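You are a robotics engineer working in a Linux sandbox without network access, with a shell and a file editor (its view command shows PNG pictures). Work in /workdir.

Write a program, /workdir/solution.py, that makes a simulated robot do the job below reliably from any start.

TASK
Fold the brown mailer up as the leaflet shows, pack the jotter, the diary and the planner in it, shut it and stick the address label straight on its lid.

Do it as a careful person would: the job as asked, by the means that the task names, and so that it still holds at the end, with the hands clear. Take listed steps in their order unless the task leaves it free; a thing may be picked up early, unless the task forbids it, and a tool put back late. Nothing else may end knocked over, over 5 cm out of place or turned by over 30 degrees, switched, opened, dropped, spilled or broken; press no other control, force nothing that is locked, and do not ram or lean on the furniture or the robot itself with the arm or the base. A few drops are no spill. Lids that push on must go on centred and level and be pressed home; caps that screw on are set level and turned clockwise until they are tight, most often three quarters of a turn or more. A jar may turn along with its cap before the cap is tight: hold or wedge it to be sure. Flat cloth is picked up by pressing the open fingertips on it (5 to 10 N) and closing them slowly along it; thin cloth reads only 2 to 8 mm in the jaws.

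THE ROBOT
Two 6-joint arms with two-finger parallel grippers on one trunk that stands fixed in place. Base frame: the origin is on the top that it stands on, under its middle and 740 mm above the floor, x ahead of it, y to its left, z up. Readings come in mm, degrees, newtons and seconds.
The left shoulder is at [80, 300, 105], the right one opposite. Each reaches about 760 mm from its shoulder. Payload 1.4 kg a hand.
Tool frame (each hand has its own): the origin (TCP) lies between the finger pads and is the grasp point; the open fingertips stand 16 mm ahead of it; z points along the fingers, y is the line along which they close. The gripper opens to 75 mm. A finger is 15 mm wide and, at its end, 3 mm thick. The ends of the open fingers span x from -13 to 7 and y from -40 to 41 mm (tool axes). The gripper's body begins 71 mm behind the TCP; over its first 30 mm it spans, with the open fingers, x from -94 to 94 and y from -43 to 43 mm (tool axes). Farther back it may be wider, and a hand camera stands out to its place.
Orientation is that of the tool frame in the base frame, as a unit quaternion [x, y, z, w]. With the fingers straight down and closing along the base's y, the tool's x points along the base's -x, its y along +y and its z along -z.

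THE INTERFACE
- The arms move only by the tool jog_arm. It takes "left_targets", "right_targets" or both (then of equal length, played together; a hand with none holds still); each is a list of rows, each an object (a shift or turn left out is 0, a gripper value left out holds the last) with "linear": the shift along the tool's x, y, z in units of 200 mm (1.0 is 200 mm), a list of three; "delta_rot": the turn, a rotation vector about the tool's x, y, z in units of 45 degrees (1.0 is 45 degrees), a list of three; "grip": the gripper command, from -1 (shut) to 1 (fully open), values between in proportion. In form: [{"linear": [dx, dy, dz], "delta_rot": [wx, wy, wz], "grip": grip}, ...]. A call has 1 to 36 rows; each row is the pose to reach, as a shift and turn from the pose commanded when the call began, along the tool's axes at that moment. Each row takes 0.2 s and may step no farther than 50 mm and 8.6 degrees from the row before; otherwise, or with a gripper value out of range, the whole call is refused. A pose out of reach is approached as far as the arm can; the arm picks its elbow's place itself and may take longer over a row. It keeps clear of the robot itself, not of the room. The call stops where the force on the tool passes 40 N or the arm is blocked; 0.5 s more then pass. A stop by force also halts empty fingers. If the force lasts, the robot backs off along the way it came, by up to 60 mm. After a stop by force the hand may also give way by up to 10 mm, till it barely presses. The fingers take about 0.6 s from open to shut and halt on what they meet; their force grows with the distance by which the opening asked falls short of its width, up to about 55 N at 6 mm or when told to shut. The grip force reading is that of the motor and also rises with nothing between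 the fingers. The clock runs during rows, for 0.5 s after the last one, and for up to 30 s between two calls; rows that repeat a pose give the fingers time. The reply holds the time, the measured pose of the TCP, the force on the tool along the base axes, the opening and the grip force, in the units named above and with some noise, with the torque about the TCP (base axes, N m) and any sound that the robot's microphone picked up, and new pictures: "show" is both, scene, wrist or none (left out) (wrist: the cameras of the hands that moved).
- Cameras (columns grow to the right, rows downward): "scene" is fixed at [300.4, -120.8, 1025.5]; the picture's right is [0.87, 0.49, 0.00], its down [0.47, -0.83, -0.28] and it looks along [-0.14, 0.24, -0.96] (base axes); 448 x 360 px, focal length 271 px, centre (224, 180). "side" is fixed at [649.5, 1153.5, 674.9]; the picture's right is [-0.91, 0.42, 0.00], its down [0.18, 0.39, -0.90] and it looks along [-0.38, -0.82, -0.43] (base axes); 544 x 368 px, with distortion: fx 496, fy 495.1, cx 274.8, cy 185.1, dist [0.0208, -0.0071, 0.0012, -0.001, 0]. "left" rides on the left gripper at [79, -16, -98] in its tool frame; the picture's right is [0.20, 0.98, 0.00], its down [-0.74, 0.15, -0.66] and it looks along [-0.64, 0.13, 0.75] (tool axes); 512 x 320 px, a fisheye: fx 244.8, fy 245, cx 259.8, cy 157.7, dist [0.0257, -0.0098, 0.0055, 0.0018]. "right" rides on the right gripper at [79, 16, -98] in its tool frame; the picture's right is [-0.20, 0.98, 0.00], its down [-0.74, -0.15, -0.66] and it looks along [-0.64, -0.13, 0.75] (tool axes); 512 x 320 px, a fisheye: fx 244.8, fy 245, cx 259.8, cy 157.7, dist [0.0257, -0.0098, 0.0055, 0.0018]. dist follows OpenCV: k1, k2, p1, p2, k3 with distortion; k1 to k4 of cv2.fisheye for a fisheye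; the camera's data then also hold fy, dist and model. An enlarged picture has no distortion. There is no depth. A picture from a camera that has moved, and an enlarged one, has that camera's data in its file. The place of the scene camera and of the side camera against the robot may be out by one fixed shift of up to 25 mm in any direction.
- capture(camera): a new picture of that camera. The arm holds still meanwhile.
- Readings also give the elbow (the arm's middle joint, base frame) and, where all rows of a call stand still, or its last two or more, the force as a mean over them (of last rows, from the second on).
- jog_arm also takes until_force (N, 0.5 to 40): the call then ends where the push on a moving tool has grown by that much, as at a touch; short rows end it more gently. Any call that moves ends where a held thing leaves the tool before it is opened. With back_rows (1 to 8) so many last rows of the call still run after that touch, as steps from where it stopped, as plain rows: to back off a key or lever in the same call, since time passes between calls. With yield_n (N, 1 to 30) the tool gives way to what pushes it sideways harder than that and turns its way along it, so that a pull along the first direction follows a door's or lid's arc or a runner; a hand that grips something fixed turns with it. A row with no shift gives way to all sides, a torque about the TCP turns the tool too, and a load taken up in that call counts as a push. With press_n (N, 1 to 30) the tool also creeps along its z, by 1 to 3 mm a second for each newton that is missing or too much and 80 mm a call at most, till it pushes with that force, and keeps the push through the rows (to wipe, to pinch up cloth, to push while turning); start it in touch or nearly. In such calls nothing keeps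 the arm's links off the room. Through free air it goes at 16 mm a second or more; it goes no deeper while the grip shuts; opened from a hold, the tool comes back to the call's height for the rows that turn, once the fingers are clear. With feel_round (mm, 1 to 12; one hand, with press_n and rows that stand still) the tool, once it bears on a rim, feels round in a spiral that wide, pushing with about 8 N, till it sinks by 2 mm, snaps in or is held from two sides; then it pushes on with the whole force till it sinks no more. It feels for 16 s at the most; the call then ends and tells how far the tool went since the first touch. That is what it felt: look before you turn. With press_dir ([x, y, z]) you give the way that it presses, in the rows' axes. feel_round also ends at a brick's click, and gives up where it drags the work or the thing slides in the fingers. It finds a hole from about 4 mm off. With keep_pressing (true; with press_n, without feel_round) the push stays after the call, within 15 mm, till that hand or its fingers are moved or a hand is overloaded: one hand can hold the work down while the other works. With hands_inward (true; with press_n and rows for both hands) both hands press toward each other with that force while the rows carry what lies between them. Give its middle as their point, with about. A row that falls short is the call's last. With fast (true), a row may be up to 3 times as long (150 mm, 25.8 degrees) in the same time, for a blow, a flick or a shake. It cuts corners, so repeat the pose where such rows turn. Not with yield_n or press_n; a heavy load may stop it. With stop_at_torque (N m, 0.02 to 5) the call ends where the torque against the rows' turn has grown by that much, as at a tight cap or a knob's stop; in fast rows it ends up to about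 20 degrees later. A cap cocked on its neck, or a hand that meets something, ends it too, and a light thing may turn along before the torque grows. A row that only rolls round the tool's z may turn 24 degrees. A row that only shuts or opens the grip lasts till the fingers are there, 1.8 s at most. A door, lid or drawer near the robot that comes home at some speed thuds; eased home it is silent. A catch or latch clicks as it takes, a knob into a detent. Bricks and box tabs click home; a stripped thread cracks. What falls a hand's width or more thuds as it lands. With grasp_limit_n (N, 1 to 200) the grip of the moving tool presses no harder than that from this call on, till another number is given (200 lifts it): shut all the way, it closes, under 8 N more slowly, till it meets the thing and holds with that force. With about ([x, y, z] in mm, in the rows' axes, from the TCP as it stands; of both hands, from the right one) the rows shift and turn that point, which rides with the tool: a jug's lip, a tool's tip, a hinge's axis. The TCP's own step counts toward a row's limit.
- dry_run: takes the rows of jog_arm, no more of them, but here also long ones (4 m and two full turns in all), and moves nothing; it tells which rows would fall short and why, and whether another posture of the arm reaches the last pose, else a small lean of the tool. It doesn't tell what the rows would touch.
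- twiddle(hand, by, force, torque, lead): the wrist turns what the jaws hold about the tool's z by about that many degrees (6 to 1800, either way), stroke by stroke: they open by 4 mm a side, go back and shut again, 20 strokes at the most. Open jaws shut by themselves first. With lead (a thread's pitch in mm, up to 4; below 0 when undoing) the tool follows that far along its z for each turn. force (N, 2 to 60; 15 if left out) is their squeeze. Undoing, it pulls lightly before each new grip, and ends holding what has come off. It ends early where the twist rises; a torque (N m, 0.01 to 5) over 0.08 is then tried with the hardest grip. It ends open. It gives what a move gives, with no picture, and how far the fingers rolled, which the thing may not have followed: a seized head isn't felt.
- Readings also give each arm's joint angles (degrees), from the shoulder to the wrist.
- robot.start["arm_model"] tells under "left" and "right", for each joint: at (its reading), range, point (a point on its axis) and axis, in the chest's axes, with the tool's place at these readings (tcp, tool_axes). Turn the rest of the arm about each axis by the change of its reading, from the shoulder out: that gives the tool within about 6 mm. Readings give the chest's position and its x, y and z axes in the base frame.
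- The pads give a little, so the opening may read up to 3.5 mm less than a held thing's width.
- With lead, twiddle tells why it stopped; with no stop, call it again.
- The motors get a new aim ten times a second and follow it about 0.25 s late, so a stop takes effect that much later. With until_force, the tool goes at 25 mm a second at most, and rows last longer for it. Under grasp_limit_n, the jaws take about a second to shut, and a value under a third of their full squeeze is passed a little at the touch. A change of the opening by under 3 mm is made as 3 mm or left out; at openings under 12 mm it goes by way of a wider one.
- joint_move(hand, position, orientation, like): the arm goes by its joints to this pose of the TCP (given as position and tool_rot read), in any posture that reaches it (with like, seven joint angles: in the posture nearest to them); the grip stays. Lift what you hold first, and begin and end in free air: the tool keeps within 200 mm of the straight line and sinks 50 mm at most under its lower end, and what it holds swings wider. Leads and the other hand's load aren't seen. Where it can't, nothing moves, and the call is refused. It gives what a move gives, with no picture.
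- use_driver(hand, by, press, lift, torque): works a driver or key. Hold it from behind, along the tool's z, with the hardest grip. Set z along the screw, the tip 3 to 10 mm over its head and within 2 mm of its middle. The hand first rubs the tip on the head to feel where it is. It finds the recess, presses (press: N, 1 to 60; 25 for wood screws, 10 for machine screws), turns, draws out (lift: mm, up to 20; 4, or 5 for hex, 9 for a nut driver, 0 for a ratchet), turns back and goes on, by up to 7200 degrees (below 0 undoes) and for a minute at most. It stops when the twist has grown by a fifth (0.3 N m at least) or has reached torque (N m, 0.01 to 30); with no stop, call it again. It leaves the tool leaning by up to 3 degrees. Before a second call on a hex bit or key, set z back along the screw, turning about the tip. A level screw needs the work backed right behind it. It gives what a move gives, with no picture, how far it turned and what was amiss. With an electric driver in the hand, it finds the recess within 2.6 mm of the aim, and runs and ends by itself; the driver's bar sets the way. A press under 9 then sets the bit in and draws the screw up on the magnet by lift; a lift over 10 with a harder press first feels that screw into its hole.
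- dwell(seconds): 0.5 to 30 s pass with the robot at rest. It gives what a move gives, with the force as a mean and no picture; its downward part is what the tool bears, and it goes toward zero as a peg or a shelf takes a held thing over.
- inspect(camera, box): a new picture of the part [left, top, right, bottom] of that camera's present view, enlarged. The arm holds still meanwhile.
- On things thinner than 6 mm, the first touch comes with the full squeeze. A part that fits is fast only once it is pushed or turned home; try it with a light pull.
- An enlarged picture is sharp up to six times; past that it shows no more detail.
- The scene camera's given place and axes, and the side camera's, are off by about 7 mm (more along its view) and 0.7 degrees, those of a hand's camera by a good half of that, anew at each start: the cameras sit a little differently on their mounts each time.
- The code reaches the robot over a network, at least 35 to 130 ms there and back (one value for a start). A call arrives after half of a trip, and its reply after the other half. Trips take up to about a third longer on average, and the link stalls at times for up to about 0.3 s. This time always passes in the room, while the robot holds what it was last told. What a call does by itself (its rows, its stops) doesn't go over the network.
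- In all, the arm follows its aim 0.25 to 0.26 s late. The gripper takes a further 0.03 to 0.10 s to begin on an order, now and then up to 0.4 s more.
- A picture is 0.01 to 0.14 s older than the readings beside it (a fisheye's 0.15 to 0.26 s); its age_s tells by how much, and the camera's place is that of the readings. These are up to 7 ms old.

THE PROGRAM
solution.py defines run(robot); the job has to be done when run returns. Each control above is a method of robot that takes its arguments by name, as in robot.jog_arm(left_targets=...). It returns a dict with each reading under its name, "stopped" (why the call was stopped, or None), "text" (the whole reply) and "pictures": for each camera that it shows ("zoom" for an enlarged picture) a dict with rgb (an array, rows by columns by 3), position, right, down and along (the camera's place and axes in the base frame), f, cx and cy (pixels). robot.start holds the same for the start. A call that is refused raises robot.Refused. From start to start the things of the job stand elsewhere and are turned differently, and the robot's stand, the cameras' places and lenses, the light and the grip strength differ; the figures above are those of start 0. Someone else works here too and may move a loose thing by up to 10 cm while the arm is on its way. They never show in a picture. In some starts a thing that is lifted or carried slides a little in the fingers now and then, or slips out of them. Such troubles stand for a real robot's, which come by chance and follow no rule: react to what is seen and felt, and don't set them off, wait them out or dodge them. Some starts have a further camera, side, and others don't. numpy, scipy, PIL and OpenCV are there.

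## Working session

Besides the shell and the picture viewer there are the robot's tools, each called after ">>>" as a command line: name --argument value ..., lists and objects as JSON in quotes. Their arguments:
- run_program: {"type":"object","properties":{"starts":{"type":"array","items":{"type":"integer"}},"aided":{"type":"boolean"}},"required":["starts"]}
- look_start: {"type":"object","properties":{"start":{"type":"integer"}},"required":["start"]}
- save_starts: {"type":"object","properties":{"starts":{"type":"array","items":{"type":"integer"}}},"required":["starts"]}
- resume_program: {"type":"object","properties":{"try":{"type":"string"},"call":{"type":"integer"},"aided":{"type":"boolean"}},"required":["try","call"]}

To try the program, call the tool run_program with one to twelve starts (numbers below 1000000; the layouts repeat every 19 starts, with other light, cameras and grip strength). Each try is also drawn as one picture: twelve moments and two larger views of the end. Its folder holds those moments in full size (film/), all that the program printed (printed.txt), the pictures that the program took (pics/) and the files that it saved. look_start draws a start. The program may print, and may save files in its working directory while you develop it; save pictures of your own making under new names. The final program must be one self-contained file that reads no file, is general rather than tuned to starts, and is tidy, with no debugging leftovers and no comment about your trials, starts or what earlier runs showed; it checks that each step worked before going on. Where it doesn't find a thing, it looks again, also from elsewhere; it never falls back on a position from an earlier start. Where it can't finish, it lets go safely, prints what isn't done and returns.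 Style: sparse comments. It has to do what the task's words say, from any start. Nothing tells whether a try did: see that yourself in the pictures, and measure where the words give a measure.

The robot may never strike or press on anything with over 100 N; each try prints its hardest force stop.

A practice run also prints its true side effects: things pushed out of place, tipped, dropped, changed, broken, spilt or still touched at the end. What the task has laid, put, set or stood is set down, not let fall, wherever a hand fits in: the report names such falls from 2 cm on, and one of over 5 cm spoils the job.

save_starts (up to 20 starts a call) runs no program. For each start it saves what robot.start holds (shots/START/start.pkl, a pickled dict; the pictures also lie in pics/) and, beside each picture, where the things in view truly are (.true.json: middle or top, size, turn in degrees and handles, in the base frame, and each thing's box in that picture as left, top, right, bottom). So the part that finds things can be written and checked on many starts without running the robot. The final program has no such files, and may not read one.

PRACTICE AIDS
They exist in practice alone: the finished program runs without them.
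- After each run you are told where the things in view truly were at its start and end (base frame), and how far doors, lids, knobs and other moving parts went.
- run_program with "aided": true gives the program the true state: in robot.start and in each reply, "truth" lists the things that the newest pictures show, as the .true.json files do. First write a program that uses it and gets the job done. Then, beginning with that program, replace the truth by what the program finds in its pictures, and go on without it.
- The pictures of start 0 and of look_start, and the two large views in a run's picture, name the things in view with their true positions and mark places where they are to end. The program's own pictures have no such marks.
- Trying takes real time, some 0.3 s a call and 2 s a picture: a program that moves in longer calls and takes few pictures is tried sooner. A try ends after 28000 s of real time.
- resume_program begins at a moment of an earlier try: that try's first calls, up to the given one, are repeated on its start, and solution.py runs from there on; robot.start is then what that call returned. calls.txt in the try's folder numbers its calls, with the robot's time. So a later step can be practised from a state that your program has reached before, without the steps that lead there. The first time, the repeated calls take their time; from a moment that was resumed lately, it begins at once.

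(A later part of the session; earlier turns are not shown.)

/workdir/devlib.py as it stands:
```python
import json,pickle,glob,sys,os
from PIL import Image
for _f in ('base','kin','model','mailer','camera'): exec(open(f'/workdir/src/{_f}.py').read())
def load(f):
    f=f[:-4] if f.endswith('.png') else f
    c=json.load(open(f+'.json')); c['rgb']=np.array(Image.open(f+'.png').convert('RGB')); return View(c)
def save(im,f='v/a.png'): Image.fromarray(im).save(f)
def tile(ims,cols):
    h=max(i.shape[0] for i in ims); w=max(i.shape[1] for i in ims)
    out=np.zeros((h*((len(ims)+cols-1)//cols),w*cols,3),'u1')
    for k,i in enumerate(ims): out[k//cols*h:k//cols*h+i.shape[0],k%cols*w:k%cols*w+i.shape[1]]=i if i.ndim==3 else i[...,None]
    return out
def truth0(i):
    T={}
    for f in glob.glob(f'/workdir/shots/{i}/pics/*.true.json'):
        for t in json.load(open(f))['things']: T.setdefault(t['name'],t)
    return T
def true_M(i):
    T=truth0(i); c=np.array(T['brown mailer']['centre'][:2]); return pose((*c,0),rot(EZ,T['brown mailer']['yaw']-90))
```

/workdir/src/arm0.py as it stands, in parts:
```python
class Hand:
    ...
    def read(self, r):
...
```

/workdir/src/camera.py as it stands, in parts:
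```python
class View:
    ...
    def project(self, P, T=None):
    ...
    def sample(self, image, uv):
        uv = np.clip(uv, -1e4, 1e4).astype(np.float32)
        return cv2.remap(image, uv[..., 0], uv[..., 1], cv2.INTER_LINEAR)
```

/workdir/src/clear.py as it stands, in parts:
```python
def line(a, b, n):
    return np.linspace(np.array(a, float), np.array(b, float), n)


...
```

```bash
cd /workdir && cat src/base.py src/kin.py src/mailer.py src/camera.py src/dev.py
```

```text
import math
import numpy as np
import cv2
from scipy.spatial.transform import Rotation as Rot
from scipy.optimize import least_squares

EX, EY, EZ = np.eye(3)
DOWN = np.diag([-1.0, 1.0, -1.0])
JOINTS = [0, 1, 3, 4, 5, 6]


def vec(*a):
    return np.array(a, float)


def unit(v):
    v = np.asarray(v, float)
    return v / np.linalg.norm(v)


def rot(axis, deg):
    x, y, z = axis
    c, s = math.cos(math.radians(deg)), math.sin(math.radians(deg))
    k = 1 - c
    return np.array([[c + x * x * k, x * y * k - z * s, x * z * k + y * s],
                     [x * y * k + z * s, c + y * y * k, y * z * k - x * s],
                     [x * z * k - y * s, y * z * k + x * s, c + z * z * k]])


def rotvec(R):
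    return np.degrees(Rot.from_matrix(R).as_rotvec())


def from_rotvec(w):
    a = float(np.linalg.norm(w))
    return rot(np.asarray(w) / a, a) if a > 1e-9 else np.eye(3)


def pose(p=(0, 0, 0), R=None):
    T = np.eye(4)
    T[:3, 3] = p
    if R is not None:
        T[:3, :3] = R
    return T


def inv(T):
    return pose(-T[:3, :3].T @ T[:3, 3], T[:3, :3].T)


def apply(T, P):
    return np.asarray(P, float) @ T[:3, :3].T + T[:3, 3]


def hinge(point, axis, deg):
    R = rot(axis, deg)
    return pose(point - R @ point, R)


def blend(A, B, t):
    w = rotvec(A[:3, :3].T @ B[:3, :3])
    return pose(A[:3, 3] + t * (B[:3, 3] - A[:3, 3]), A[:3, :3] @ from_rotvec(t * w))


def gap(A, B):
    return np.linalg.norm(A[:3, 3] - B[:3, 3]), np.linalg.norm(rotvec(A[:3, :3].T @ B[:3, :3]))


def wrap(a, period=360.0):
    return (a + period / 2) % period - period / 2


def aim(z, x=None, y=None):
    """Tool axes with the fingers along z, and x or y as near as may be to the one given."""
    z = unit(z)
    if x is not None:
        y = unit(np.cross(z, x))
    x = unit(np.cross(y, z))
    return np.column_stack([x, np.cross(z, x), z])
class Kinematics:
    """One arm: a turn, three pitch joints, a side swing and a roll. Poses and angles may be stacked."""

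    def __init__(self, model, chest):
        at = np.array(model['at'])[JOINTS]
        self.lo, self.hi = np.array(model['range'])[JOINTS].T
        self.square = vec(0, 0, 90, 90, 90, 0)
        T, points, axes = np.eye(4), [], []
        for j, change in zip(JOINTS, self.square - at):
            point, axis = model['point'][j] + chest, unit(model['axis'][j])
            points.append(apply(T, point))
            axes.append(T[:3, :3] @ axis)
            T = T @ hinge(point, axis, change)
        tcp = apply(T, model['tcp'] + chest)
        self.foot = vec(*points[0][:2], 0)
        self.sign = np.sign([axes[0][2], axes[4][0], axes[5][2]])
        wrist = vec(points[5][0], points[5][1], points[4][2])
        corners = [complex(p[0] - self.foot[0], p[2]) for p in (*points[1:4], wrist)]
        self.shoulder, self.links = corners[0], np.diff(corners)
        self.wrist = DOWN @ (wrist - tcp)

    def skeleton(self, q):
        """Shoulder, elbow, pitch joint and wrist."""
        d = np.radians(np.asarray(q, float) - self.square)
        steps = self.links * np.exp(-1j * np.cumsum(d[..., 1:4], -1))
        c = self.shoulder + np.cumsum(np.concatenate([0 * steps[..., :1], steps], -1), -1)
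        az = self.sign[0] * d[..., :1]
        return self.foot + np.stack([c.real * np.cos(az), c.real * np.sin(az), c.imag], -1)

    def forward(self, q):
        d = np.asarray(q, float) - self.square
        R = rot(EZ, self.sign[0] * d[0]) @ rot(EY, d[1:4].sum()) @ rot(EX, self.sign[1] * d[4]) @ rot(EZ, self.sign[2] * d[5]) @ DOWN
        return pose(self.skeleton(q)[3] - R @ self.wrist, R)

    def inverse(self, T):
        """Joint angles, and how many degrees they are from the nearest limit (below 0: out of reach)."""
        T = np.asarray(T)
        w = T[..., :3, 3] + T[..., :3, :3] @ self.wrist - self.foot
        az = np.arctan2(w[..., 1], w[..., 0])
        R = T[..., :3, :3] @ DOWN
        c, s = np.cos(az)[..., None], np.sin(az)[..., None]
        x, y, z = c * R[..., 0, :] + s * R[..., 1, :], c * R[..., 1, :] - s * R[..., 0, :], R[..., 2, :]
        pitch, swing, roll = np.arctan2(x[..., 2], z[..., 2]), -np.arcsin(np.clip(y[..., 2], -1, 1)), np.arctan2(y[..., 0], y[..., 1])
        span = np.hypot(w[..., 0], w[..., 1]) + 1j * w[..., 2] - self.links[2] * np.exp(-1j * pitch) - self.shoulder
        a, b, reach = *np.abs(self.links[:2]), np.abs(span)
        upper = np.angle(span) + np.arccos(np.clip((a * a + reach ** 2 - b * b) / (2 * a * reach), -1, 1))
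        fore = np.angle(span - a * np.exp(1j * upper))
        first, second = np.angle(self.links[0]) - upper, np.angle(self.links[1]) - fore
        d = np.stack([self.sign[0] * az, first, second - first, pitch - second, self.sign[1] * swing, self.sign[2] * roll], -1)
        q = self.square + np.degrees(d)
        return q, np.minimum(np.minimum(q - self.lo, self.hi - q).min(-1), (a + b - 6 - reach) / 2)
CARD = 3.0


def mirrored(half):
    return half + [(x, -y) for x, y in half[::-1]]


def mailer_panels():
    """Each panel: its parent, its crease (a point, and the axis that folds it in) and its outline on the flat blank."""
    notch = [(124 - 11 * math.cos(a), 11 * math.sin(a)) for a in np.radians([15, 45, 70, 90])]
    round_end = [(-277 - 20 * math.sin(a), 62.5 + 20 * math.cos(a)) for a in np.radians([90, 68, 45, 22, 0])]
    wing = [(-126.5, 87.5), (-128, 96), (-132, 105), (-139, 114.5), (-149, 124), (-162, 133.5), (-180, 143.5),
            (-212, 143.5), (-232, 87.5)]
    ear = [(62, 95), (122, 95), (119.5, 125), (105.5, 149.5), (65.5, 149.5), (62, 146)]
    panels = {
        'base': (None, None, None, mirrored([(-59, 98), (59, 98)])),
        'front': ('base', (59, 0), -EY, mirrored(notch + [(124, 95), (59, 95)])),
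        'back': ('base', (-59, 0), EY, mirrored([(-124, 95), (-59, 95)])),
        'lid': ('back', (-124, 0), EY, mirrored([(-239, 87.5), (-124, 87.5)])),
        'tuck': ('lid', (-239, 0), EY, mirrored(round_end + [(-239, 82.5)])),
    }
    for s, tag in ((1, '+'), (-1, '-')):
        for name, parent, y, outline in (
                ('front ear', 'front', 95, ear),
                ('back ear', 'back', 95, [(-x, y) for x, y in ear]),
                ('wing', 'lid', 87.5, wing),
                ('outer', 'base', 98, [(-60.5, 98), (60.5, 98), (60.5, 163.3), (-60.5, 163.3)]),
                ('top', 'outer' + tag, 163.3, [(-56.5, 163.3), (56.5, 163.3), (56.5, 169.8), (-56.5, 169.8)]),
                ('inner', 'top' + tag, 169.8, [(-56.5, 169.8), (56.5, 169.8), (53.5, 233), (-53.5, 233)])):
            panels[name + tag] = (parent, (0, s * y), s * EX, [(u, s * v) for u, v in outline])
    return panels


PANELS = mailer_panels()


def panel_poses(M, folds):
    """Where each panel's flat coordinates lie, for the mailer's pose M and the creases' angles."""
    out = {}
    for name, (parent, point, axis, _) in PANELS.items():
        out[name] = M if parent is None else out[parent] @ hinge(vec(*point, CARD / 2), axis, folds.get(name, 0.0))
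    return out


def inside(outline, P):
    """Which of the points lie within the outline."""
    hit = np.zeros(P.shape[:-1], bool)
    for (x0, y0), (x1, y1) in zip(outline, outline[1:] + outline[:1]):
        if y0 != y1:
            hit ^= ((y0 > P[..., 1]) != (y1 > P[..., 1])) & (P[..., 0] < x0 + (P[..., 1] - y0) * (x1 - x0) / (y1 - y0))
    return hit


def rim(name, spacing):
    """Points along a panel's outline, with outward normals."""
    outline = np.array(PANELS[name][3], float)
    after = np.roll(outline, -1, 0)
    turn = np.sign(np.sum(outline[:, 0] * after[:, 1] - outline[:, 1] * after[:, 0]))
    points, normals = [], []
    for a, b in zip(outline, after):
        length = np.linalg.norm(b - a)
        n = max(1, round(length / spacing))
        for t in (np.arange(n) + 0.5) / n:
            points.append([*(a + t * (b - a)), 0])
            normals.append(turn * vec(b[1] - a[1], a[0] - b[0], 0) / length)
    return np.array(points), np.array(normals)


def blank_edges(spacing=6):
    points, normals = map(np.vstack, zip(*(rim(name, spacing) for name in PANELS)))
    free = np.ones(len(points), bool)
    for _, _, _, outline in PANELS.values():
        for reach in (1, 5):
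            free &= ~inside(outline, points + reach * normals)
    return points[free] + CARD * EZ, normals[free]
class View:
    """A picture with its camera. T takes camera axes (right, down, along) to the base frame."""

    def __init__(self, pic):
        self.rgb = np.asarray(pic['rgb'])
        axes = np.column_stack([pic['right'], pic['down'], pic['along']])
        self.T = pose(pic['position'], Rot.from_matrix(axes).as_matrix())
        self.f = vec(pic['f'], pic.get('fy', pic['f']))
        self.c = vec(pic['cx'], pic['cy']) - 0.5
        self.model, self.dist = pic.get('model'), pic.get('dist')

    def project(self, P, T=None):
        p = apply(inv(self.T if T is None else T), P)
        x, y, z = p[..., 0], p[..., 1], p[..., 2]
        if self.model == 'fisheye':
            r = np.hypot(x, y) + 1e-9
            a = np.minimum(np.arctan2(r, z), 1.6)
            k = a * (1 + sum(d * a ** (2 * i + 2) for i, d in enumerate(self.dist))) / r
            u, v = k * x, k * y
        else:
            z = np.maximum(z, 1e-3)
            u, v = x / z, y / z
            if self.model:
                k1, k2, p1, p2, k3 = self.dist
                r2 = np.minimum(u * u + v * v, 1.5)
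                k = 1 + r2 * (k1 + r2 * (k2 + r2 * k3))
                u, v = (u * k + 2 * p1 * u * v + p2 * (r2 + 2 * u * u), v * k + p1 * (r2 + 2 * v * v) + 2 * p2 * u * v)
        return np.stack([u, v], -1) * self.f + self.c

    def shows(self, uv, border=2):
        h, w = self.rgb.shape[:2]
        return (uv[..., 0] > border) & (uv[..., 0] < w - 1 - border) & (uv[..., 1] > border) & (uv[..., 1] < h - 1 - border)

    def sample(self, image, uv):
        uv = np.clip(uv, -1e4, 1e4).astype(np.float32)
        return cv2.remap(image, uv[..., 0], uv[..., 1], cv2.INTER_LINEAR)
import pickle, io, os, time


class Recorder:
    def __init__(self, robot):
        self.r = robot
        self.start = robot.start
        self.Refused = robot.Refused
        self.log = [('start', {}, self.slim(robot.start))]
        self.last = robot.start
        self.n = 0
        self.out = open('log.txt', 'w')

    def slim(self, r):
        r = dict(r)
        if r.get('pictures'):
            r['pictures'] = {c: {k: v for k, v in p.items() if k != 'rgb'} for c, p in r['pictures'].items()}
        return r

    def __getattr__(self, name):
        def call(**kw):
            self.n += 1
            r = getattr(self.r, name)(**kw)
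            self.log.append((name, kw, self.slim(r)))
            self.last = r
            return r
        return call

    def say(self, *a):
        print(f'[{self.n}]', *[np.round(x, 1).tolist() if isinstance(x, np.ndarray) else round(x, 1) if isinstance(x, float) else x for x in a], file=self.out, flush=True)

    def close(self):
        pickle.dump(self.log, open('log.pkl', 'wb'))
        self.out.close()


def short_truth(r):
    out = []
    for t in r.get('truth', []):
        n = t['name']
        if n == 'brown mailer':
            out.insert(0, f"M{[int(v) for v in t['centre']]} yaw{t['yaw']:.0f} tilt{t['tilt']}")
        elif n.startswith('brown mailer') and 'now' in t:
            if abs(t['now']) > 0.6:
                out.append(''.join(w[0] for w in n.split()[2:]).upper() + f"={t['now']:.0f}")
    return ' '.join(out)
```

```bash
cd /workdir && cat src/arm0.py src/clear.py design.py
```

```text
class Hand:
    def __init__(self, rig, side):
        self.rig, self.side = rig, side
        s = rig.robot.start
        model = s.get('arm_model') or ARM_MODEL
        self.kin = Kinematics(model[side], vec(0, 0, 105))
        self.read(s)
        self.cmd = self.T.copy()

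    def read(self, r):
        s = self.side
        if s + '_position' not in r:
            return
        self.q = np.array(r[s + '_joint angles'])[JOINTS]
        self.T = pose(r[s + '_position'], Rot.from_quat(r[s + '_tool_rot']).as_matrix())
        self.force = np.array(r.get(s + '_mean force', r[s + '_contact_force']))
        self.opening = r[s + '_opening']

    def rows(self, path, grip=None):
        out = []
        for T in path:
            D = inv(self.cmd) @ T
            row = {'linear': (D[:3, 3] / 200).tolist(), 'delta_rot': (rotvec(D[:3, :3]) / 45).tolist()}
            if grip is not None:
                row['grip'] = grip
            out.append(row)
        return out

    def go(self, *goals, step=30, turn=8, grip=None, hold=0, **kw):
        path, at = [], self.cmd
        for G in goals:
            d, a = gap(at, G)
            n = max(1, math.ceil(d / step), math.ceil(a / turn))
            path += [blend(at, G, (i + 1) / n) for i in range(n)]
            at = G
        path += [at] * hold
        for i in range(0, len(path), 36):
            part = path[i:i + 36]
            r = self.rig.call('jog_arm', **{self.side + '_targets': self.rows(part, grip)}, **kw)
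            if r['stopped'] or any('out of reach' in k for k in r):
                self.cmd = self.T.copy()
                break
            self.cmd = part[-1]
        return r

    def swing(self, G):
        r = self.rig.call('joint_move', hand=self.side, position=G[:3, 3].tolist(), orientation=Rot.from_matrix(G[:3, :3]).as_quat().tolist())
        self.cmd = G.copy()
        return r

    def solve(self, G):
        q, m = self.kin.inverse(G)
        return round(float(m)), q

    def travel(self, G, **kw):
        s, q1 = self.solve(G)
        q0 = self.kin.inverse(self.cmd)[0]
        n = max(2, math.ceil(np.abs(q1 - q0).max() / 5))
        while True:
            path = [self.kin.forward(q0 + (q1 - q0) * i / n) for i in range(n + 1)]
            if all(gap(a, b)[0] < 40 and gap(a, b)[1] < 8 for a, b in zip(path, path[1:])):
                break
            n += 2
        self.rig.robot.say('travel margin', s, 'minz', min(T[2, 3] for T in path), n)
        return self.go(*path[1:], step=45, turn=8.3, **kw)

    def play(self, path, widths, **kw):
        rows = self.rows(path)
        for row, w in zip(rows, widths):
            row['grip'] = float(np.clip(w / 37.5 - 1, -1, 1))
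        r = self.rig.call('jog_arm', **{self.side + '_targets': rows}, **kw)
        self.cmd = self.T.copy() if r['stopped'] else path[-1]
        return r

    def grip(self, mm, **kw):
        return self.go(self.cmd, grip=mm / 37.5 - 1, **kw)


class Rig:
    def __init__(self, robot):
        self.robot = robot
        self.L, self.R = Hand(self, 'left'), Hand(self, 'right')

    def call(self, name, **kw):
        r = getattr(self.robot, name)(**kw)
        self.L.read(r)
        self.R.read(r)
        if name in ('jog_arm', 'joint_move'):
            extra = {k[:20]: str(v)[:60] for k, v in r.items() if not k.startswith(('left_', 'right_', 'chest', 'text', 'truth', 'pictures', 'clock', 'left joints', 'right joints')) and v}
            for h in (self.L, self.R):
                if h.side + '_targets' in kw or kw.get('hand') == h.side:
                    self.robot.say(name[:5], h.side[0], r['clock'], h.T[:3, 3], 'F', h.force, 'M', np.array(r[h.side + '_torque']) * 100, 'q', np.round(h.q), 'o', h.opening, extra or '')
        return r

    def both(self, GL, GR, step=20, turn=8, hold=0, **kw):
        n = max(1, *[math.ceil(v) for h, G in ((self.L, GL), (self.R, GR)) for v in (gap(h.cmd, G)[0] / step, gap(h.cmd, G)[1] / turn)])
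        paths = [[blend(h.cmd, G, (i + 1) / n) for i in range(n)] + [G] * hold for h, G in ((self.L, GL), (self.R, GR))]
        r = self.call('jog_arm', left_targets=self.L.rows(paths[0]), right_targets=self.R.rows(paths[1]), **kw)
        for h, G in ((self.L, GL), (self.R, GR)):
            h.cmd = h.T.copy() if r['stopped'] else G
        return r

    def zoom(self, cam, P, half):
        c = self.cams[cam]
        p = np.asarray(P) - c['position']
        d = p @ c['along']
        u, v, k = c['cx'] + c['f'] * (p @ c['right']) / d, c['cy'] + c['f'] * (p @ c['down']) / d, c['f'] * half / d
        H, W = c['rgb'].shape[:2]
        box = [max(0, int(u - k)), max(0, int(v - k * H / W)), min(W, int(u + k)), min(H, int(v + k * H / W))]
        r = self.call('inspect', camera=cam, box=box)
        self.robot.say('zoom', cam, short_truth(r))
        return r


def run(robot):
    rec = Recorder(robot)
    try:
        rig = Rig(rec)
        rig.cams = dict(robot.start.get('pictures') or {})
        for c in ('scene', 'side'):
            if c not in rig.cams:
                rig.cams[c] = rec.capture(camera=c)['pictures'][c]
        main(rig, rig.L, rig.R, rec.say)
    except Exception:
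        import traceback
        rec.say(traceback.format_exc()[-600:])
        print('EXC')
    finally:
        rec.close()


def down(x, y, z, az=0, lean=0, leanaz=None):
    la = az if leanaz is None else leanaz
    R = rot(rot(EZ, la) @ EY, -lean) @ rot(EZ, az) @ np.diag([-1., 1, -1])
    return pose((x, y, z), R)


def shift(T, d):
    return pose(T[:3, 3] + d, T[:3, :3])


def tip(p, R, at=(-3, 0, 8)):
    return pose(np.asarray(p) - R @ np.asarray(at, float), R)


def handzoom(rig, H, F, half=40):
    p = np.array(F, float) - (79, -16 if H.side == 'left' else 16, -98)
    s = 1 if H.side == 'left' else -1
    r, d, a = unit((.2 * s, .98, 0)), unit((-.74, .15 * s, -.66)), unit((-.64, .13 * s, .75))
    x, y = p @ r, p @ d
    th = math.atan2(math.hypot(x, y), p @ a)
    k = 245 * th / math.hypot(x, y)
    u, v = 260 + k * x, 158 + k * y
    res = rig.call('inspect', camera=H.side, box=[int(max(0, u - half)), int(max(0, v - half)), int(min(512, u + half)), int(min(320, v + half))])
    rig.robot.say('handzoom', short_truth(res))
    return res


def true_mailer(rig):
    r = rig.zoom('scene', (200, 120, 0), 330)
    t = [t for t in r['truth'] if t['name'] == 'brown mailer'][0]
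    return pose((t['centre'][0], t['centre'][1], 0), rot(EZ, t['yaw'] - 90))


def toward(az, lean, roll=0):
    """Fingers leaning `lean` from straight down, pointing to azimuth az; roll 0: camera underneath."""
    return rot(EZ, az) @ rot(EY, -lean) @ np.diag([-1., 1, -1]) @ rot(EZ, roll)


TRUE_NAMES = {'front wall': 'front', 'back wall': 'back', 'lid': 'lid', 'tuck': 'tuck', 'lid tuck': 'tuck', 'tuck flap': 'tuck'}
for _w, _s in (('right', '+'), ('left', '-')):
    for _a, _b in (('front ear', 'front ear'), ('back ear', 'back ear'), ('outer wall', 'outer'), ('wall top', 'top'), ('inner wall', 'inner'), ('lid wing', 'wing')):
        TRUE_NAMES[f'{_w} {_a}'] = _b + _s


class State:
    def __init__(self, rig, M=None):
        self.rig, self.M, self.folds = rig, pose((240, 150, 0)) if M is None else M, {}

    def sense(self, cam='scene', half=260, at=(-30, 0, 40)):
        r = self.rig.zoom(cam, apply(self.M, at), half)
        for t in r['truth']:
            n = t['name']
            if n == 'brown mailer':
                self.M = pose((t['centre'][0], t['centre'][1], 0), rot(EZ, wrap(t['yaw'] - 90, 180)))
            elif n.startswith('brown mailer') and 'now' in t:
                k = TRUE_NAMES.get(n[13:])
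                if k is None:
                    self.rig.robot.say('unknown part', n)
                self.folds[k] = t['now']
        return self

    def at(self, panel, **change):
        return panel_poses(self.M, {**self.folds, **change})[panel]
def line(a, b, n):
    return np.linspace(np.array(a, float), np.array(b, float), n)


def finger_balls():
    """One finger as balls (x, y from its inner face, z, radius), in tool axes."""
    rows = []
    for z, back, thick in ((14, -8, 3), (7, -12, 4), (0, -17, 5), (-9, -25, 7), (-19, -35, 10), (-29, -47, 13),
                           (-40, -66, 18), (-51, -92, 25)):
        r = min(thick / 2, 5)
        for y in {r, thick - r}:
            rows.append(line((5 - r, y, z, r), (back + r, y, z, r), 2 + int(-back / 10)))
    return np.vstack(rows)


FINGER = finger_balls()


def hand_balls(side, opening):
    """The fingers first, then the body, the motor and the camera."""
    s = -1 if side == 'left' else 1
    half = max(46, opening / 2 + 32) - 13
    parts = [FINGER * (1, k, 1, 1) + (0, k * opening / 2, 0, 0) for k in (1, -1)]
    parts += [line((x, -half, -71, 13), (x, half, -71, 13), 8) for x in np.linspace(-81, -5, 7)]
    parts += [line((-44, 0, -100, 31), (-44, 0, -166, 33), 4), line((-14, 0, -120, 6), (78, 16 * s, -108, 6), 9),
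              [(86, 17 * s, -105, 16)]]
    return np.vstack(parts)


def moved(T, balls):
    return np.concatenate([balls[:, :3] @ np.swapaxes(T[..., :3, :3], -1, -2) + T[..., None, :3, 3],
                           np.broadcast_to(balls[:, 3:], T.shape[:-2] + balls[:, 3:].shape)], -1)


def arm_balls(kin, q):
    p = kin.skeleton(q)
    t = np.linspace(0, 1, 8)[:, None]
    parts = [p[..., i, None, :] + u * (p[..., i + 1, None, :] - p[..., i, None, :]) for i, u in ((0, t), (1, t), (2, t[3::4]))]
    points = np.concatenate(parts, -2)
    return np.concatenate([points, np.full(points.shape[:-1] + (1,), 40.0)], -1)


class Prism:
    """A convex outline, raised from low to high in the frame T."""

    def __init__(self, T, outline, low, high):
        hull = cv2.convexHull(np.array(outline, np.float32))[:, 0].astype(float)
        sides = np.roll(hull, -1, 0) - hull
        normals = sides[:, ::-1] * (1, -1) / np.linalg.norm(sides, axis=1)[:, None]
        self.normals = np.vstack([np.c_[normals, np.zeros(len(hull))], EZ, -EZ]) @ T[:3, :3].T
        self.offsets = np.r_[(normals * hull).sum(1), high, -low] + self.normals @ T[:3, 3]

    def distance(self, balls):
        d = balls[..., :3] @ self.normals.T - self.offsets
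        side, face = d[..., :-2].max(-1), d[..., -2:].max(-1)
        return np.hypot(np.maximum(side, 0), np.maximum(face, 0)) + np.minimum(np.maximum(side, face), 0) - balls[..., 3]


def box(T, x, y, low, high):
    return Prism(T, [(-x, -y), (x, -y), (x, y), (-x, y)], low, high)


def post(p, r, high):
    return Prism(pose((*p[:2], 0)), [(r * math.cos(a), r * math.sin(a)) for a in np.arange(8) * math.pi / 4], 0, high)


def mailer_prisms(M, folds):
    return {name: Prism(T, PANELS[name][3], 0, CARD) for name, T in panel_poses(M, folds).items()}


def ball_gap(a, b):
    d = np.linalg.norm(a[..., :, None, :3] - b[..., None, :, :3], axis=-1) - a[..., :, None, 3] - b[..., None, :, 3]
    return d.min((-1, -2))
exec(open('/workdir/devlib.py').read()); exec(open('/workdir/src/clear.py').read())
np.set_printoptions(precision=1,suppress=True,linewidth=200)
KIN={s[0]:Kinematics(ARM_MODEL[s],vec(0,0,105)) for s in ('left','right')}
SIDE={'l':'left','r':'right'}
NF=2*len(FINGER)
def toward(az,lean,roll=0): return rot(EZ,az)@rot(EY,-lean)@DOWN@rot(EZ,roll)
def tip(p,R,at=(-2,0,16)): return pose(np.asarray(p,float)-R@np.asarray(at,float),R)
def shift(T,d): return pose(T[:3,3]+d,T[:3,:3])
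def Mpose(x,y,yaw): return pose((x,y,0),rot(EZ,yaw))
def balls(h,T,w):
    q,m=KIN[h].inverse(T)
    return np.vstack([moved(T,hand_balls(SIDE[h],w)),arm_balls(KIN[h],q)]),q,m
def check(h,T,w,M,folds,touch=(),edge=1000,other=None,show=True,tag=''):
    b,q,m=balls(h,T,w)
    P=mailer_prisms(M,folds); P['table']=box(pose((edge-1000,0,0)),1000,1000,-40,0); P['pole']=post((0,0),18,1500)
    out={}
    for n,p in P.items():
        d=p.distance(b if n!='table' else b[:-18])
        if n in touch: d=d[NF:]
        out[n]=(d.min(),int(d.argmin())+(NF if n in touch else 0))
    if other is not None: out['other']=(ball_gap(b,balls(*other)[0]),-1)
    nb=len(hand_balls('left',0))
    def part(i): return '' if i<0 else 'fing' if i<NF else 'body' if i<NF+56 else 'motor' if i<NF+60 else 'cam' if i<nb else 'arm'
    near=sorted(out.items(),key=lambda kv:kv[1][0])[:3]
    if show: print(tag,f'm={m:.0f}',np.round(q).astype(int),' '.join(f'{n}:{d:.0f}({part(i)})' for n,(d,i) in near if d<25))
    return m,near[0][1][0]
def draw(M,folds,hands,views=((200,30),(90,5),(0,89)),size=520,span=620,edge=350):
    ims=[]
    for az,el in views:
        a=-rot(EZ,az)@rot(EY,-el)@EX; r=unit(np.cross(a,EZ)); d=np.cross(a,r); c=M[:3,3]+(0,0,80); k=size/span
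        pr=lambda P:(np.stack([(P-c)@r,(P-c)@d],-1)*k+size/2)
        im=np.full((size,size,3),235,'u1'); items=[]
        cv2.polylines(im,[pr(np.array([(edge,-600,0),(edge,600,0),(-100,600,0),(-100,-600,0)])).astype('i4')],True,(0,0,0))
        for n,T in panel_poses(M,folds).items():
            P=apply(T,[(*p,1.5) for p in PANELS[n][3]]); items.append((P.mean(0)@a,'p',P,abs(T[:3,2]@unit((.3,.5,.8)))))
        for h,T,w in hands:
            for b in balls(h,T,w)[0]: items.append((b[:3]@a,'b',b,h))
        for _,t,P,x in sorted(items,key=lambda i:-i[0]):
            if t=='p':
                cv2.fillPoly(im,[pr(P).astype('i4')],tuple(int(v*(.6+.4*x)) for v in (220,170,110))); cv2.polylines(im,[pr(P).astype('i4')],True,(60,40,0))
            else:
                u=tuple(pr(P[:3]).astype(int).tolist()); col=(90,110,200) if x=='l' else (200,90,90)
                cv2.circle(im,u,max(1,int(P[3]*k)),col,-1 if P[3]<35 else 1); cv2.circle(im,u,max(1,int(P[3]*k)),(40,40,40),1) if P[3]>10 else 0
        ims.append(im)
    return ims
```

```bash
cd /workdir && cat exp/roll_lib.py exp/e5.py exp/e7.py exp/e8.py mk0.sh last.sh devlib.py
```

```text
def ear_pose(end, s, a, R, r=38, h=33):
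    name = end + ' ear' + '+-'[s < 0]
    x = (59 + h) * (1 if end == 'front' else -1)
    T = panel_poses(np.eye(4), {end: 90, name: a})[name]
    return tip(apply(T, (x, s * (95 + r), -4)), R, (-2, 0, 16))


def side_axes(s, lean, camera, pitch=0):
    """Fingers pointing inward, the jaws in the plane of the roll; camera toward the front (1) or back (-1)."""
    return rot(EX, -s * lean) @ rot(EY, pitch) @ aim(-EZ, x=camera * EX)


def roll_pose(s, inner, lean, w, camera, x, pitch=0):
    """inner: (u, z) of the inner finger's tip."""
    R = side_axes(s, lean, camera, pitch)
    k = -s * np.sign(R[1, 1])
    return tip((x, s * (98 + inner[0]), inner[1]), R, (-2, k * w / 2, 16))


def roll_path(phi, rho=42):
    c, n = math.cos(math.radians(phi)), math.sin(math.radians(phi))
    crease = vec(-6.5 * min(1, phi / 180), 66.8)
    I = crease + rho * vec(-n, c) + 1.5 * vec(c, n)
    O = vec(1.5, np.interp(phi, (45, 90, 135, 180), (45, 42, 33, 66.8 - rho)))
    d = I - O
    return I, math.degrees(math.atan2(d[1], -d[0])), float(np.linalg.norm(d))
def main(rig, L, R, say):
    M = pose((257, 202, 0), rot(EZ, 4))
    m = lambda x, y, z: apply(M, (x, y, z))
    G0 = pose((112, -72, 1.5), aim(rot(EZ, 116) @ EX, y=EZ))
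    G = lambda a: M @ hinge(vec(59, 0, 1.5), -EY, a) @ G0
    def shot():
        rig.zoom('scene', m(40, 0, 35), 200)
    P = G(20) @ pose((-35, 0, -10))
    R.travel(shift(P, (0, 0, 70)))
    R.go(P, G(20), step=10, hold=1)
    shot()
    rig.zoom('side', m(80, 0, 35), 200)
    R.grip(0, hold=3)
    shot()
    rig.call('capture', camera='right')
    a0 = 20
    for a in (45, 70, 95, 120):
        R.go(*[G(b) for b in range(a0 + 5, a + 1, 5)], hold=2)
        shot()
        a0 = a
    R.grip(75, hold=2)
    shot()
    rig.call('dwell', seconds=10)
    shot()
    rig.zoom('side', m(80, 0, 35), 200)
def ear_pose(end, s, a, R, r=38, h=33):
    name = end + ' ear' + '+-'[s < 0]
    x = (59 + h) * (1 if end == 'front' else -1)
    T = panel_poses(np.eye(4), {end: 90, name: a})[name]
    return tip(apply(T, (x, s * (95 + r), -4)), R, (-2, 0, 16))


def side_axes(s, lean, camera, pitch=0):
    """Fingers pointing inward, the jaws in the plane of the roll; camera toward the front (1) or back (-1)."""
    return rot(EX, -s * lean) @ rot(EY, pitch) @ aim(-EZ, x=camera * EX)


def roll_pose(s, inner, lean, w, camera, x, pitch=0):
    """inner: (u, z) of the inner finger's tip."""
    R = side_axes(s, lean, camera, pitch)
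    k = -s * np.sign(R[1, 1])
    return tip((x, s * (98 + inner[0]), inner[1]), R, (-2, k * w / 2, 16))


def roll_path(phi, rho=42):
    c, n = math.cos(math.radians(phi)), math.sin(math.radians(phi))
    crease = vec(-6.5 * min(1, phi / 180), 66.8)
    I = crease + rho * vec(-n, c) + 1.5 * vec(c, n)
    O = vec(1.5, np.interp(phi, (45, 90, 135, 180), (45, 42, 33, 66.8 - rho)))
    d = I - O
    return I, math.degrees(math.atan2(d[1], -d[0])), float(np.linalg.norm(d))


def main(rig, L, R, say):
    S = State(rig, pose((233, 194, 0), rot(EZ, 7)))
    S.sense()
    M = S.M
    L.cmd = shift(L.T, (0, 0, -4))
    F = (-2, 0, 16)
    def shot(F=F):
        S.sense(half=150, at=(20, -100, 40))
        say('tip', apply(inv(S.M), apply(R.T, F)))
    ear = lambda a: M @ ear_pose('front', -1, a, toward(90, 35, 0))
    R.grip(0)
    R.travel(shift(ear(-25), (0, 0, 60)))
    R.go(ear(-25))
    R.go(*[ear(a) for a in range(-10, 91, 10)], hold=1)
    shot()
    R.go(*[ear(a) for a in range(100, 141, 10)], hold=1)
    shot()
    rig.call('dwell', seconds=5)
    R.go(*[ear(a) for a in range(130, 39, -15)], hold=1)
    R.go(shift(R.cmd, (0, -30, 70)))
    shot()
    M = S.M
    held = L.cmd
    L.go(M @ hinge(vec(0, 236, 0), -EX, 8) @ inv(M) @ held, step=8, hold=1)
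    shot()
    rig.zoom('side', apply(M, (0, -100, 30)), 200)
    P = lambda I, l, w: M @ roll_pose(-1, I, l, w, -1, -5)
    R.travel(P((175, 90), 62, 0))
    R.go(P((170, 24), 62, 0), P((105, 20), 62, 0), step=15)
    shot()
    L.go(held, step=8, hold=1)
    shot()
    R.go(*[P((105 * math.cos(math.radians(a)), 105 * math.sin(math.radians(a))), 60 - a / 10, 0) for a in range(15, 96, 8)], hold=1)
    shot()
    rig.zoom('side', apply(M, (0, -100, 50)), 150)
def ear_pose(end, s, a, R, r=38, h=33):
    name = end + ' ear' + '+-'[s < 0]
    x = (59 + h) * (1 if end == 'front' else -1)
    T = panel_poses(np.eye(4), {end: 90, name: a})[name]
    return tip(apply(T, (x, s * (95 + r), -4)), R, (-2, 0, 16))


def side_axes(s, lean, camera, pitch=0):
    """Fingers pointing inward, the jaws in the plane of the roll; camera toward the front (1) or back (-1)."""
    return rot(EX, -s * lean) @ rot(EY, pitch) @ aim(-EZ, x=camera * EX)


def roll_pose(s, inner, lean, w, camera, x, pitch=0):
    """inner: (u, z) of the inner finger's tip."""
    R = side_axes(s, lean, camera, pitch)
    k = -s * np.sign(R[1, 1])
    return tip((x, s * (98 + inner[0]), inner[1]), R, (-2, k * w / 2, 16))


def roll_path(phi, rho=42):
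    c, n = math.cos(math.radians(phi)), math.sin(math.radians(phi))
    crease = vec(-6.5 * min(1, phi / 180), 66.8)
    I = crease + rho * vec(-n, c) + 1.5 * vec(c, n)
    O = vec(1.5, np.interp(phi, (45, 90, 135, 180), (45, 42, 33, 66.8 - rho)))
    d = I - O
    return I, math.degrees(math.atan2(d[1], -d[0])), float(np.linalg.norm(d))


def main(rig, L, R, say):
    S = State(rig, pose((232, 195, 0), rot(EZ, 6)))
    S.sense()
    M = S.M
    L.cmd = shift(L.T, (0, 0, -4))
    P = lambda I, l, w: M @ roll_pose(-1, I, l, w, -1, -5)
    def shot():
        S.sense(half=150, at=(20, -100, 40))
        rig.zoom('side', apply(M, (0, -100, 50)), 130)
        say('tips', [apply(inv(S.M), apply(R.T, (-2, k * R.opening / 2, 16))).round() for k in (1, -1)])
    ws = [10, 20, 30, 40, 50, 58, 58]
    R.play([P((-9, 104), 50 + w / 8, w) for w in ws], ws)
    def roll(a, b):
        steps = [roll_path(p) for p in range(a, b + 1, 5)]
        steps += steps[-1:] * 2
        R.play([P(I, min(l, 58), w) for I, l, w in steps], [w for I, l, w in steps])
    roll(20, 70)
    shot()
    roll(75, 120)
    shot()
    roll(125, 160)
    shot()
    roll(165, 180)
    shot()
    R.grip(0, hold=3)
    shot()
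    R.grip(40, hold=3)
    R.go(shift(R.cmd, (0, 0, 80)))
    shot()
    L.grip(40, hold=3)
    L.go(shift(L.cmd, (0, 0, 60)))
    shot()
    rig.call('capture', camera='right')
#!/bin/bash
cd /workdir; cat src/base.py src/kin.py src/model.py src/mailer.py src/camera.py src/dev.py src/arm0.py $1 > solution.py; python3 -m py_compile solution.py
#!/bin/bash
# last.sh [cols] [width] [skip] : log and montage of the newest run
cd /workdir; d=$(ls -d runs/* | sort -V | tail -1); echo $d; cut -c1-260 $d/log.txt | tail -n ${N:-60}
python3 mont.py v/a.png ${1:-4} ${2:-448} $(ls $d/pics/*.png | grep -v '/000_' | tail -n ${3:-12})
import json,pickle,glob,sys,os
from PIL import Image
for _f in ('base','kin','model','mailer','camera'): exec(open(f'/workdir/src/{_f}.py').read())
def load(f):
    f=f[:-4] if f.endswith('.png') else f
    c=json.load(open(f+'.json')); c['rgb']=np.array(Image.open(f+'.png').convert('RGB')); return View(c)
def save(im,f='v/a.png'): Image.fromarray(im).save(f)
def tile(ims,cols):
    h=max(i.shape[0] for i in ims); w=max(i.shape[1] for i in ims)
    out=np.zeros((h*((len(ims)+cols-1)//cols),w*cols,3),'u1')
    for k,i in enumerate(ims): out[k//cols*h:k//cols*h+i.shape[0],k%cols*w:k%cols*w+i.shape[1]]=i if i.ndim==3 else i[...,None]
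    return out
def truth0(i):
    T={}
    for f in glob.glob(f'/workdir/shots/{i}/pics/*.true.json'):
        for t in json.load(open(f))['things']: T.setdefault(t['name'],t)
    return T
def true_M(i):
    T=truth0(i); c=np.array(T['brown mailer']['centre'][:2]); return pose((*c,0),rot(EZ,T['brown mailer']['yaw']-90))
```

View /workdir/start0/pics/000_scene.png

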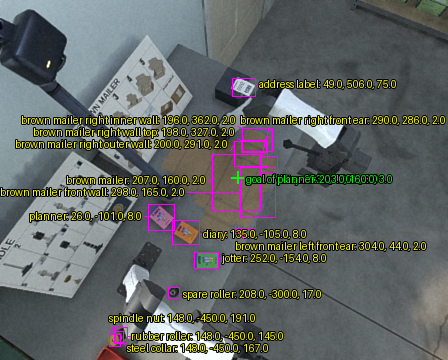

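View /workdir/start0/pics/000_side.png

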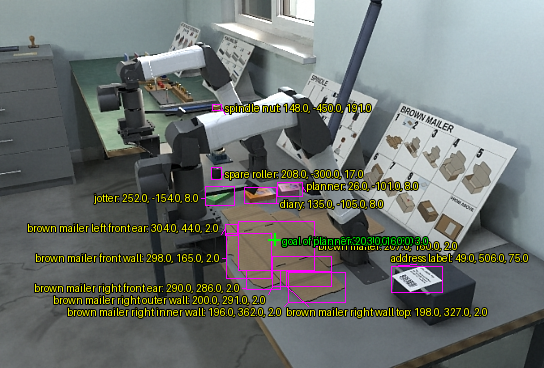

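```bash
cd /workdir && python3 -c "
import json
exec(open('devlib.py').read())
T=truth0(0)
for n,t in T.items(): print(json.dumps(t)[:330])
"; ls v runs; cat runs/018*/log.txt | cut -c1-250 | tail -40
```

```text
{"name": "brown mailer", "centre": [207.0, 160.0, 2.0], "size": [196.0, 118.0, 3.0], "yaw": 93.0, "tilt": 0, "foot_top_z": [0.0, 3.0], "box": [238, 221, 314, 270]}
{"name": "jotter", "centre": [252.0, -154.0, 8.0], "size": [54.0, 85.0, 16.0], "yaw": 119.0, "tilt": 0, "foot_top_z": [0.0, 16.0], "box": [205, 186, 234, 205]}
{"name": "brown mailer inside", "top": [203.0, 160.0, 3.0], "size": [152.0, 91.0], "yaw": 93.0}
{"name": "diary", "centre": [135.0, -105.0, 8.0], "size": [54.0, 85.0, 16.0], "yaw": 88.0, "tilt": 0, "foot_top_z": [0.0, 16.0], "box": [244, 187, 276, 203]}
{"name": "planner", "centre": [26.0, -101.0, 8.0], "size": [54.0, 85.0, 16.0], "yaw": 79.0, "tilt": 0, "foot_top_z": [0.0, 16.0], "box": [277, 182, 302, 196]}
{"name": "address label", "centre": [49.0, 506.0, 75.0], "size": [58.0, 80.0, 0.0], "yaw": 91.0, "tilt": 0, "foot_top_z": [75.0, 76.0], "box": [391, 266, 442, 292]}
{"name": "brown mailer right front ear", "centre": [290.0, 286.0, 2.0], "handles": [[285.0, 306.0, 2.0]], "moves": "turns", "axis": [1.0, 0.05, 0.0], "pivot": [294.0, 260.0, 2.0], "now": -0.0, "shut_open": [90.0, 0.0], "box": [246, 270, 280, 289]}
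{"name": "brown mailer front wall", "centre": [298.0, 165.0, 2.0], "moves": "turns", "axis": [0.05, -1.0, 0.0], "pivot": [266.0, 163.0, 2.0], "now": 0.0, "shut_open": [90.0, 0.0], "box": [226, 233, 271, 278]}
{"name": "spare roller", "centre": [208.0, -300.0, 17.0], "size": [32.0, 32.0, 34.0], "yaw": 90.0, "tilt": 0, "foot_top_z": [0.0, 34.0], "box": [211, 167, 221, 179]}
{"name": "brown mailer right outer wall", "centre": [200.0, 291.0, 2.0], "moves": "turns", "axis": [1.0, 0.05, 0.0], "pivot": [202.0, 258.0, 2.0], "now": -0.0, "shut_open": [90.0, 0.0], "box": [272, 256, 331, 286]}
{"name": "brown mailer right wall top", "centre": [198.0, 327.0, 2.0], "moves": "turns", "axis": [1.0, 0.05, 0.0], "pivot": [198.0, 323.0, 2.0], "now": 0.0, "shut_open": [90.0, 0.0], "box": [286, 271, 331, 286]}
{"name": "brown mailer right inner wall", "centre": [196.0, 362.0, 2.0], "handles": [[195.0, 386.0, 2.0]], "moves": "turns", "axis": [1.0, 0.05, 0.0], "pivot": [198.0, 330.0, 2.0], "now": 0.0, "shut_open": [90.0, 0.0], "box": [288, 272, 345, 302]}
{"name": "rubber roller", "centre": [148.0, -450.0, 145.0], "size": [32.0, 32.0, 34.0], "yaw": 90.0, "tilt": 0, "foot_top_z": [128.0, 162.0]}
{"name": "steel collar", "centre": [148.0, -450.0, 167.0], "size": [26.0, 25.0, 10.0], "yaw": 90.0, "tilt": 0, "foot_top_z": [162.0, 172.0]}
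{"name": "brown mailer left front ear", "centre": [304.0, 44.0, 2.0], "handles": [[301.0, 23.0, 2.0]], "moves": "turns", "axis": [-1.0, -0.05, 0.0], "pivot": [304.0, 70.0, 2.0], "now": -0.0, "shut_open": [90.0, 0.0], "box": [225, 224, 237, 235]}
{"name": "spindle nut", "centre": [148.0, -450.0, 191.0], "size": [28.0, 28.0, 14.0], "yaw": 90.0, "tilt": 0, "foot_top_z": [184.0, 198.0], "box": [212, 104, 221, 110]}
runs:
002_start0
003_start1
004_start1
005_start1
006_start1
007_start1
008_start1
009_start9
010_start9
011_start9
012_start9
013_start9
014_start9
015_start9
016_start9
017_start9
018_start9

v:
a.png
b.png
m0.png
m1.png
rect.npy
[3] zoom scene M[232, 195, 2] yaw96 tilt0 LIW=8 LWT=11 FW=89 RFE=-1 LOW=90 LFE=90 ROW=1 RWT=1
[4] jog_a r 190.7 [237.3, 79.3, 94.2] F [0.1, -1.3, 3.7] M [6.0, -3.0, -1.0] q [46.0, 11.0, 124.0, -1.0, 49.0, 58.0] o 57.7 
[5] jog_a r 193.9 [234.1, 106.9, 78.0] F [-2.0, -4.2, 1.4] M [5.0, 3.0, -1.0] q [52.0, 18.0, 108.0, 20.0, 61.0, 55.0] o 57.7 
[6] zoom scene M[232, 195, 2] yaw96 tilt0 LWT=70 LIW=11 LOW=90 FW=89 LFE=90 RFE=-1 ROW=1 RWT=1
[7] zoom side M[232, 195, 2] yaw96 tilt0 LWT=70 LIW=11 LOW=90 FW=89 LFE=90 RFE=-1 ROW=1 RWT=1
[7] tips [array([ -5., -56.,  86.]), array([ -6., -98.,  47.])]
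[8] jog_a r 197.0 [232.9, 114.3, 61.2] F [-1.4, -3.7, 2.8] M [4.0, 4.0, 2.0] q [59.0, 34.0, 76.0, 57.0, 80.0, 54.0] o 43.1 
[9] zoom scene M[232, 195, 2] yaw96 tilt0 LWT=100 LIW=24 LOW=90 LFE=90 FW=89 RFE=-1 ROW=1 RWT=1
[10] zoom side M[232, 195, 2] yaw96 tilt0 LWT=100 LIW=24 LOW=90 LFE=90 FW=89 RFE=-1 ROW=1 RWT=1
[10] tips [array([ -6., -55.,  52.]), array([ -6., -97.,  40.])]
[11] jog_a r 200.2 [233.0, 109.3, 49.3] F [2.5, 0.8, 7.6] M [35.0, 13.0, -4.0] q [62.0, 49.0, 53.0, 79.0, 89.0, 56.0] o 24.1 
[12] zoom scene M[232, 195, 2] yaw96 tilt0 LIW=61 LOW=90 LWT=99 LFE=90 FW=89 RFE=-1 ROW=1 RWT=1
[13] zoom side M[232, 195, 2] yaw96 tilt0 LIW=61 LOW=90 LWT=99 LFE=90 FW=89 RFE=-1 ROW=1 RWT=1
[13] tips [array([ -6., -73.,  33.]), array([ -6., -97.,  33.])]
[14] jog_a r 202.1 [234.0, 102.5, 48.7] F [2.6, 0.4, 12.3] M [11.0, -8.0, 0.0] q [61.0, 45.0, 60.0, 75.0, 88.0, 56.0] o 10.4 
[15] zoom scene M[232, 196, 2] yaw96 tilt0 LIW=109 LOW=90 LWT=69 LFE=90 FW=89 RFE=-1 ROW=1 RWT=1
[16] zoom side M[232, 196, 2] yaw96 tilt0 LIW=109 LOW=90 LWT=69 LFE=90 FW=89 RFE=-1 ROW=1 RWT=1
[16] tips [array([ -6., -88.,  33.]), array([ -6., -98.,  33.])]
[17] jog_a r 203.6 [233.9, 102.0, 48.7] F [1.0, -2.3, 10.4] M [21.0, 8.0, 3.0] q [61.0, 45.0, 60.0, 75.0, 89.0, 56.0] o 8.4 
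[18] zoom scene M[232, 196, 2] yaw96 tilt0 LIW=110 LOW=90 LWT=70 LFE=90 FW=89 RFE=-1 ROW=1 RWT=1
[19] zoom side M[232, 196, 2] yaw96 tilt0 LIW=110 LOW=90 LWT=70 LFE=90 FW=89 RFE=-1 ROW=1 RWT=1
[19] tips [array([ -6., -89.,  33.]), array([ -6., -98.,  33.])]
[20] jog_a r 205.7 [233.5, 102.2, 49.4] F [1.0, 0.5, 1.0] M [1.0, 2.0, -3.0] q [61.0, 45.0, 60.0, 75.0, 89.0, 56.0] o 40.6 
[21] jog_a r 206.8 [235.1, 100.1, 97.7] F [-1.5, -3.4, -1.2] M [2.0, 0.0, -1.0] q [62.0, 47.0, 45.0, 88.0, 90.0, 56.0] o 40.6 {'right hand out of re': 'row 3 (row 3: joint 4 at its end (1 is at the shoulder); sho'}
[22] zoom scene M[232, 196, 2] yaw96 tilt0 LWT=69 FW=89 LIW=109 LOW=90 LFE=90 RFE=-1 ROW=1 RWT=1
[23] zoom side M[232, 196, 2] yaw96 tilt0 LWT=69 FW=89 LIW=109 LOW=90 LFE=90 RFE=-1 ROW=1 RWT=1
[23] tips [array([ -5., -75.,  82.]), array([  -5., -116.,   82.])]
[24] jog_a l 208.9 [286.7, 250.3, 42.7] F [-0.4, 0.0, 0.5] M [1.0, 2.0, -1.0] q [12.0, -7.0, 129.0, 54.0, 76.0, -71.0] o 40.0 
[25] jog_a l 209.9 [287.0, 250.1, 97.8] F [-0.4, 0.8, -3.0] M [-2.0, -7.0, 4.0] q [12.0, -9.0, 118.0, 67.0, 76.0, -71.0] o 40.0 
[26] zoom scene M[232, 196, 2] yaw96 tilt0 LWT=69 LIW=109 LOW=90 LFE=90 FW=89 RFE=-1 ROW=1 RWT=1
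[27] zoom side M[232, 196, 2] yaw96 tilt0 LWT=69 LIW=109 LOW=90 LFE=90 FW=89 RFE=-1 ROW=1 RWT=1
[27] tips [array([ -5., -75.,  82.]), array([  -5., -116.,   82.])]
```

```bash
cd /workdir && cat > /tmp/v1.py <<'E'
exec(open('/workdir/devlib.py').read())
ims=[]
for i in (9,3,12,15):
    V=load(f'shots/{i}/pics/'+[f for f in os.listdir(f'shots/{i}/pics') if f.endswith('scene.png')][0])
    xs=np.arange(-250,520,1.6); ys=np.arange(700,-560,-1.6)
    P=np.stack([*np.meshgrid(xs,ys),np.zeros((len(ys),len(xs)))],-1)
    im=V.sample(V.rgb,V.project(P)).copy()
    for x in range(-200,501,100): 
        cv2.line(im,(int((x+250)/1.6),0),(int((x+250)/1.6),8),(255,255,0)); cv2.putText(im,str(x),(int((x+250)/1.6)-10,20),0,.35,(255,255,0))
    for y in range(-500,701,100): 
        cv2.line(im,(0,int((700-y)/1.6)),(8,int((700-y)/1.6)),(255,255,0)); cv2.putText(im,str(y),(10,int((700-y)/1.6)+4),0,.35,(255,255,0))
    ims.append(im)
save(tile(ims,4))
E
python3 /tmp/v1.py; ls shots/9/pics; cat runs/016*/calls.txt | cut -c1-120 | tail -22; cat runs/017*/calls.txt | cut -c1-100 | sed -n '48,64p'
```

```text
000_left.json
000_left.png
000_left.true.json
000_right.json
000_right.png
000_right.true.json
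000_scene.json
000_scene.png
000_scene.true.json
000_side.json
000_side.png
000_side.true.json
77 143.9 s capture
78 144.0 s capture
79 144.1 s inspect
80 144.9 s jog_arm
81 152.6 s jog_arm
82 153.4 s jog_arm
83 154.8 s jog_arm
84 156.7 s jog_arm
85 157.7 s jog_arm
86 157.7 s inspect
87 159.1 s jog_arm
88 164.7 s jog_arm
89 165.5 s jog_arm
90 165.6 s inspect
91 166.3 s jog_arm
92 166.4 s inspect
93 169.0 s jog_arm
94 169.0 s inspect
95 174.6 s dwell
96 176.0 s jog_arm
97 176.9 s jog_arm
98 177.0 s inspect
48 86.2 s jog_arm
49 86.3 s inspect
50 87.5 s jog_arm
51 88.4 s jog_arm
52 90.2 s jog_arm
53 94.1 s jog_arm
54 94.2 s inspect
55 96.8 s jog_arm
56 98.3 s jog_arm
57 99.3 s jog_arm
58 99.4 s inspect
59 101.0 s jog_arm
60 102.0 s jog_arm
61 103.7 s jog_arm
62 107.3 s jog_arm
63 107.3 s inspect
64 108.1 s jog_arm
```

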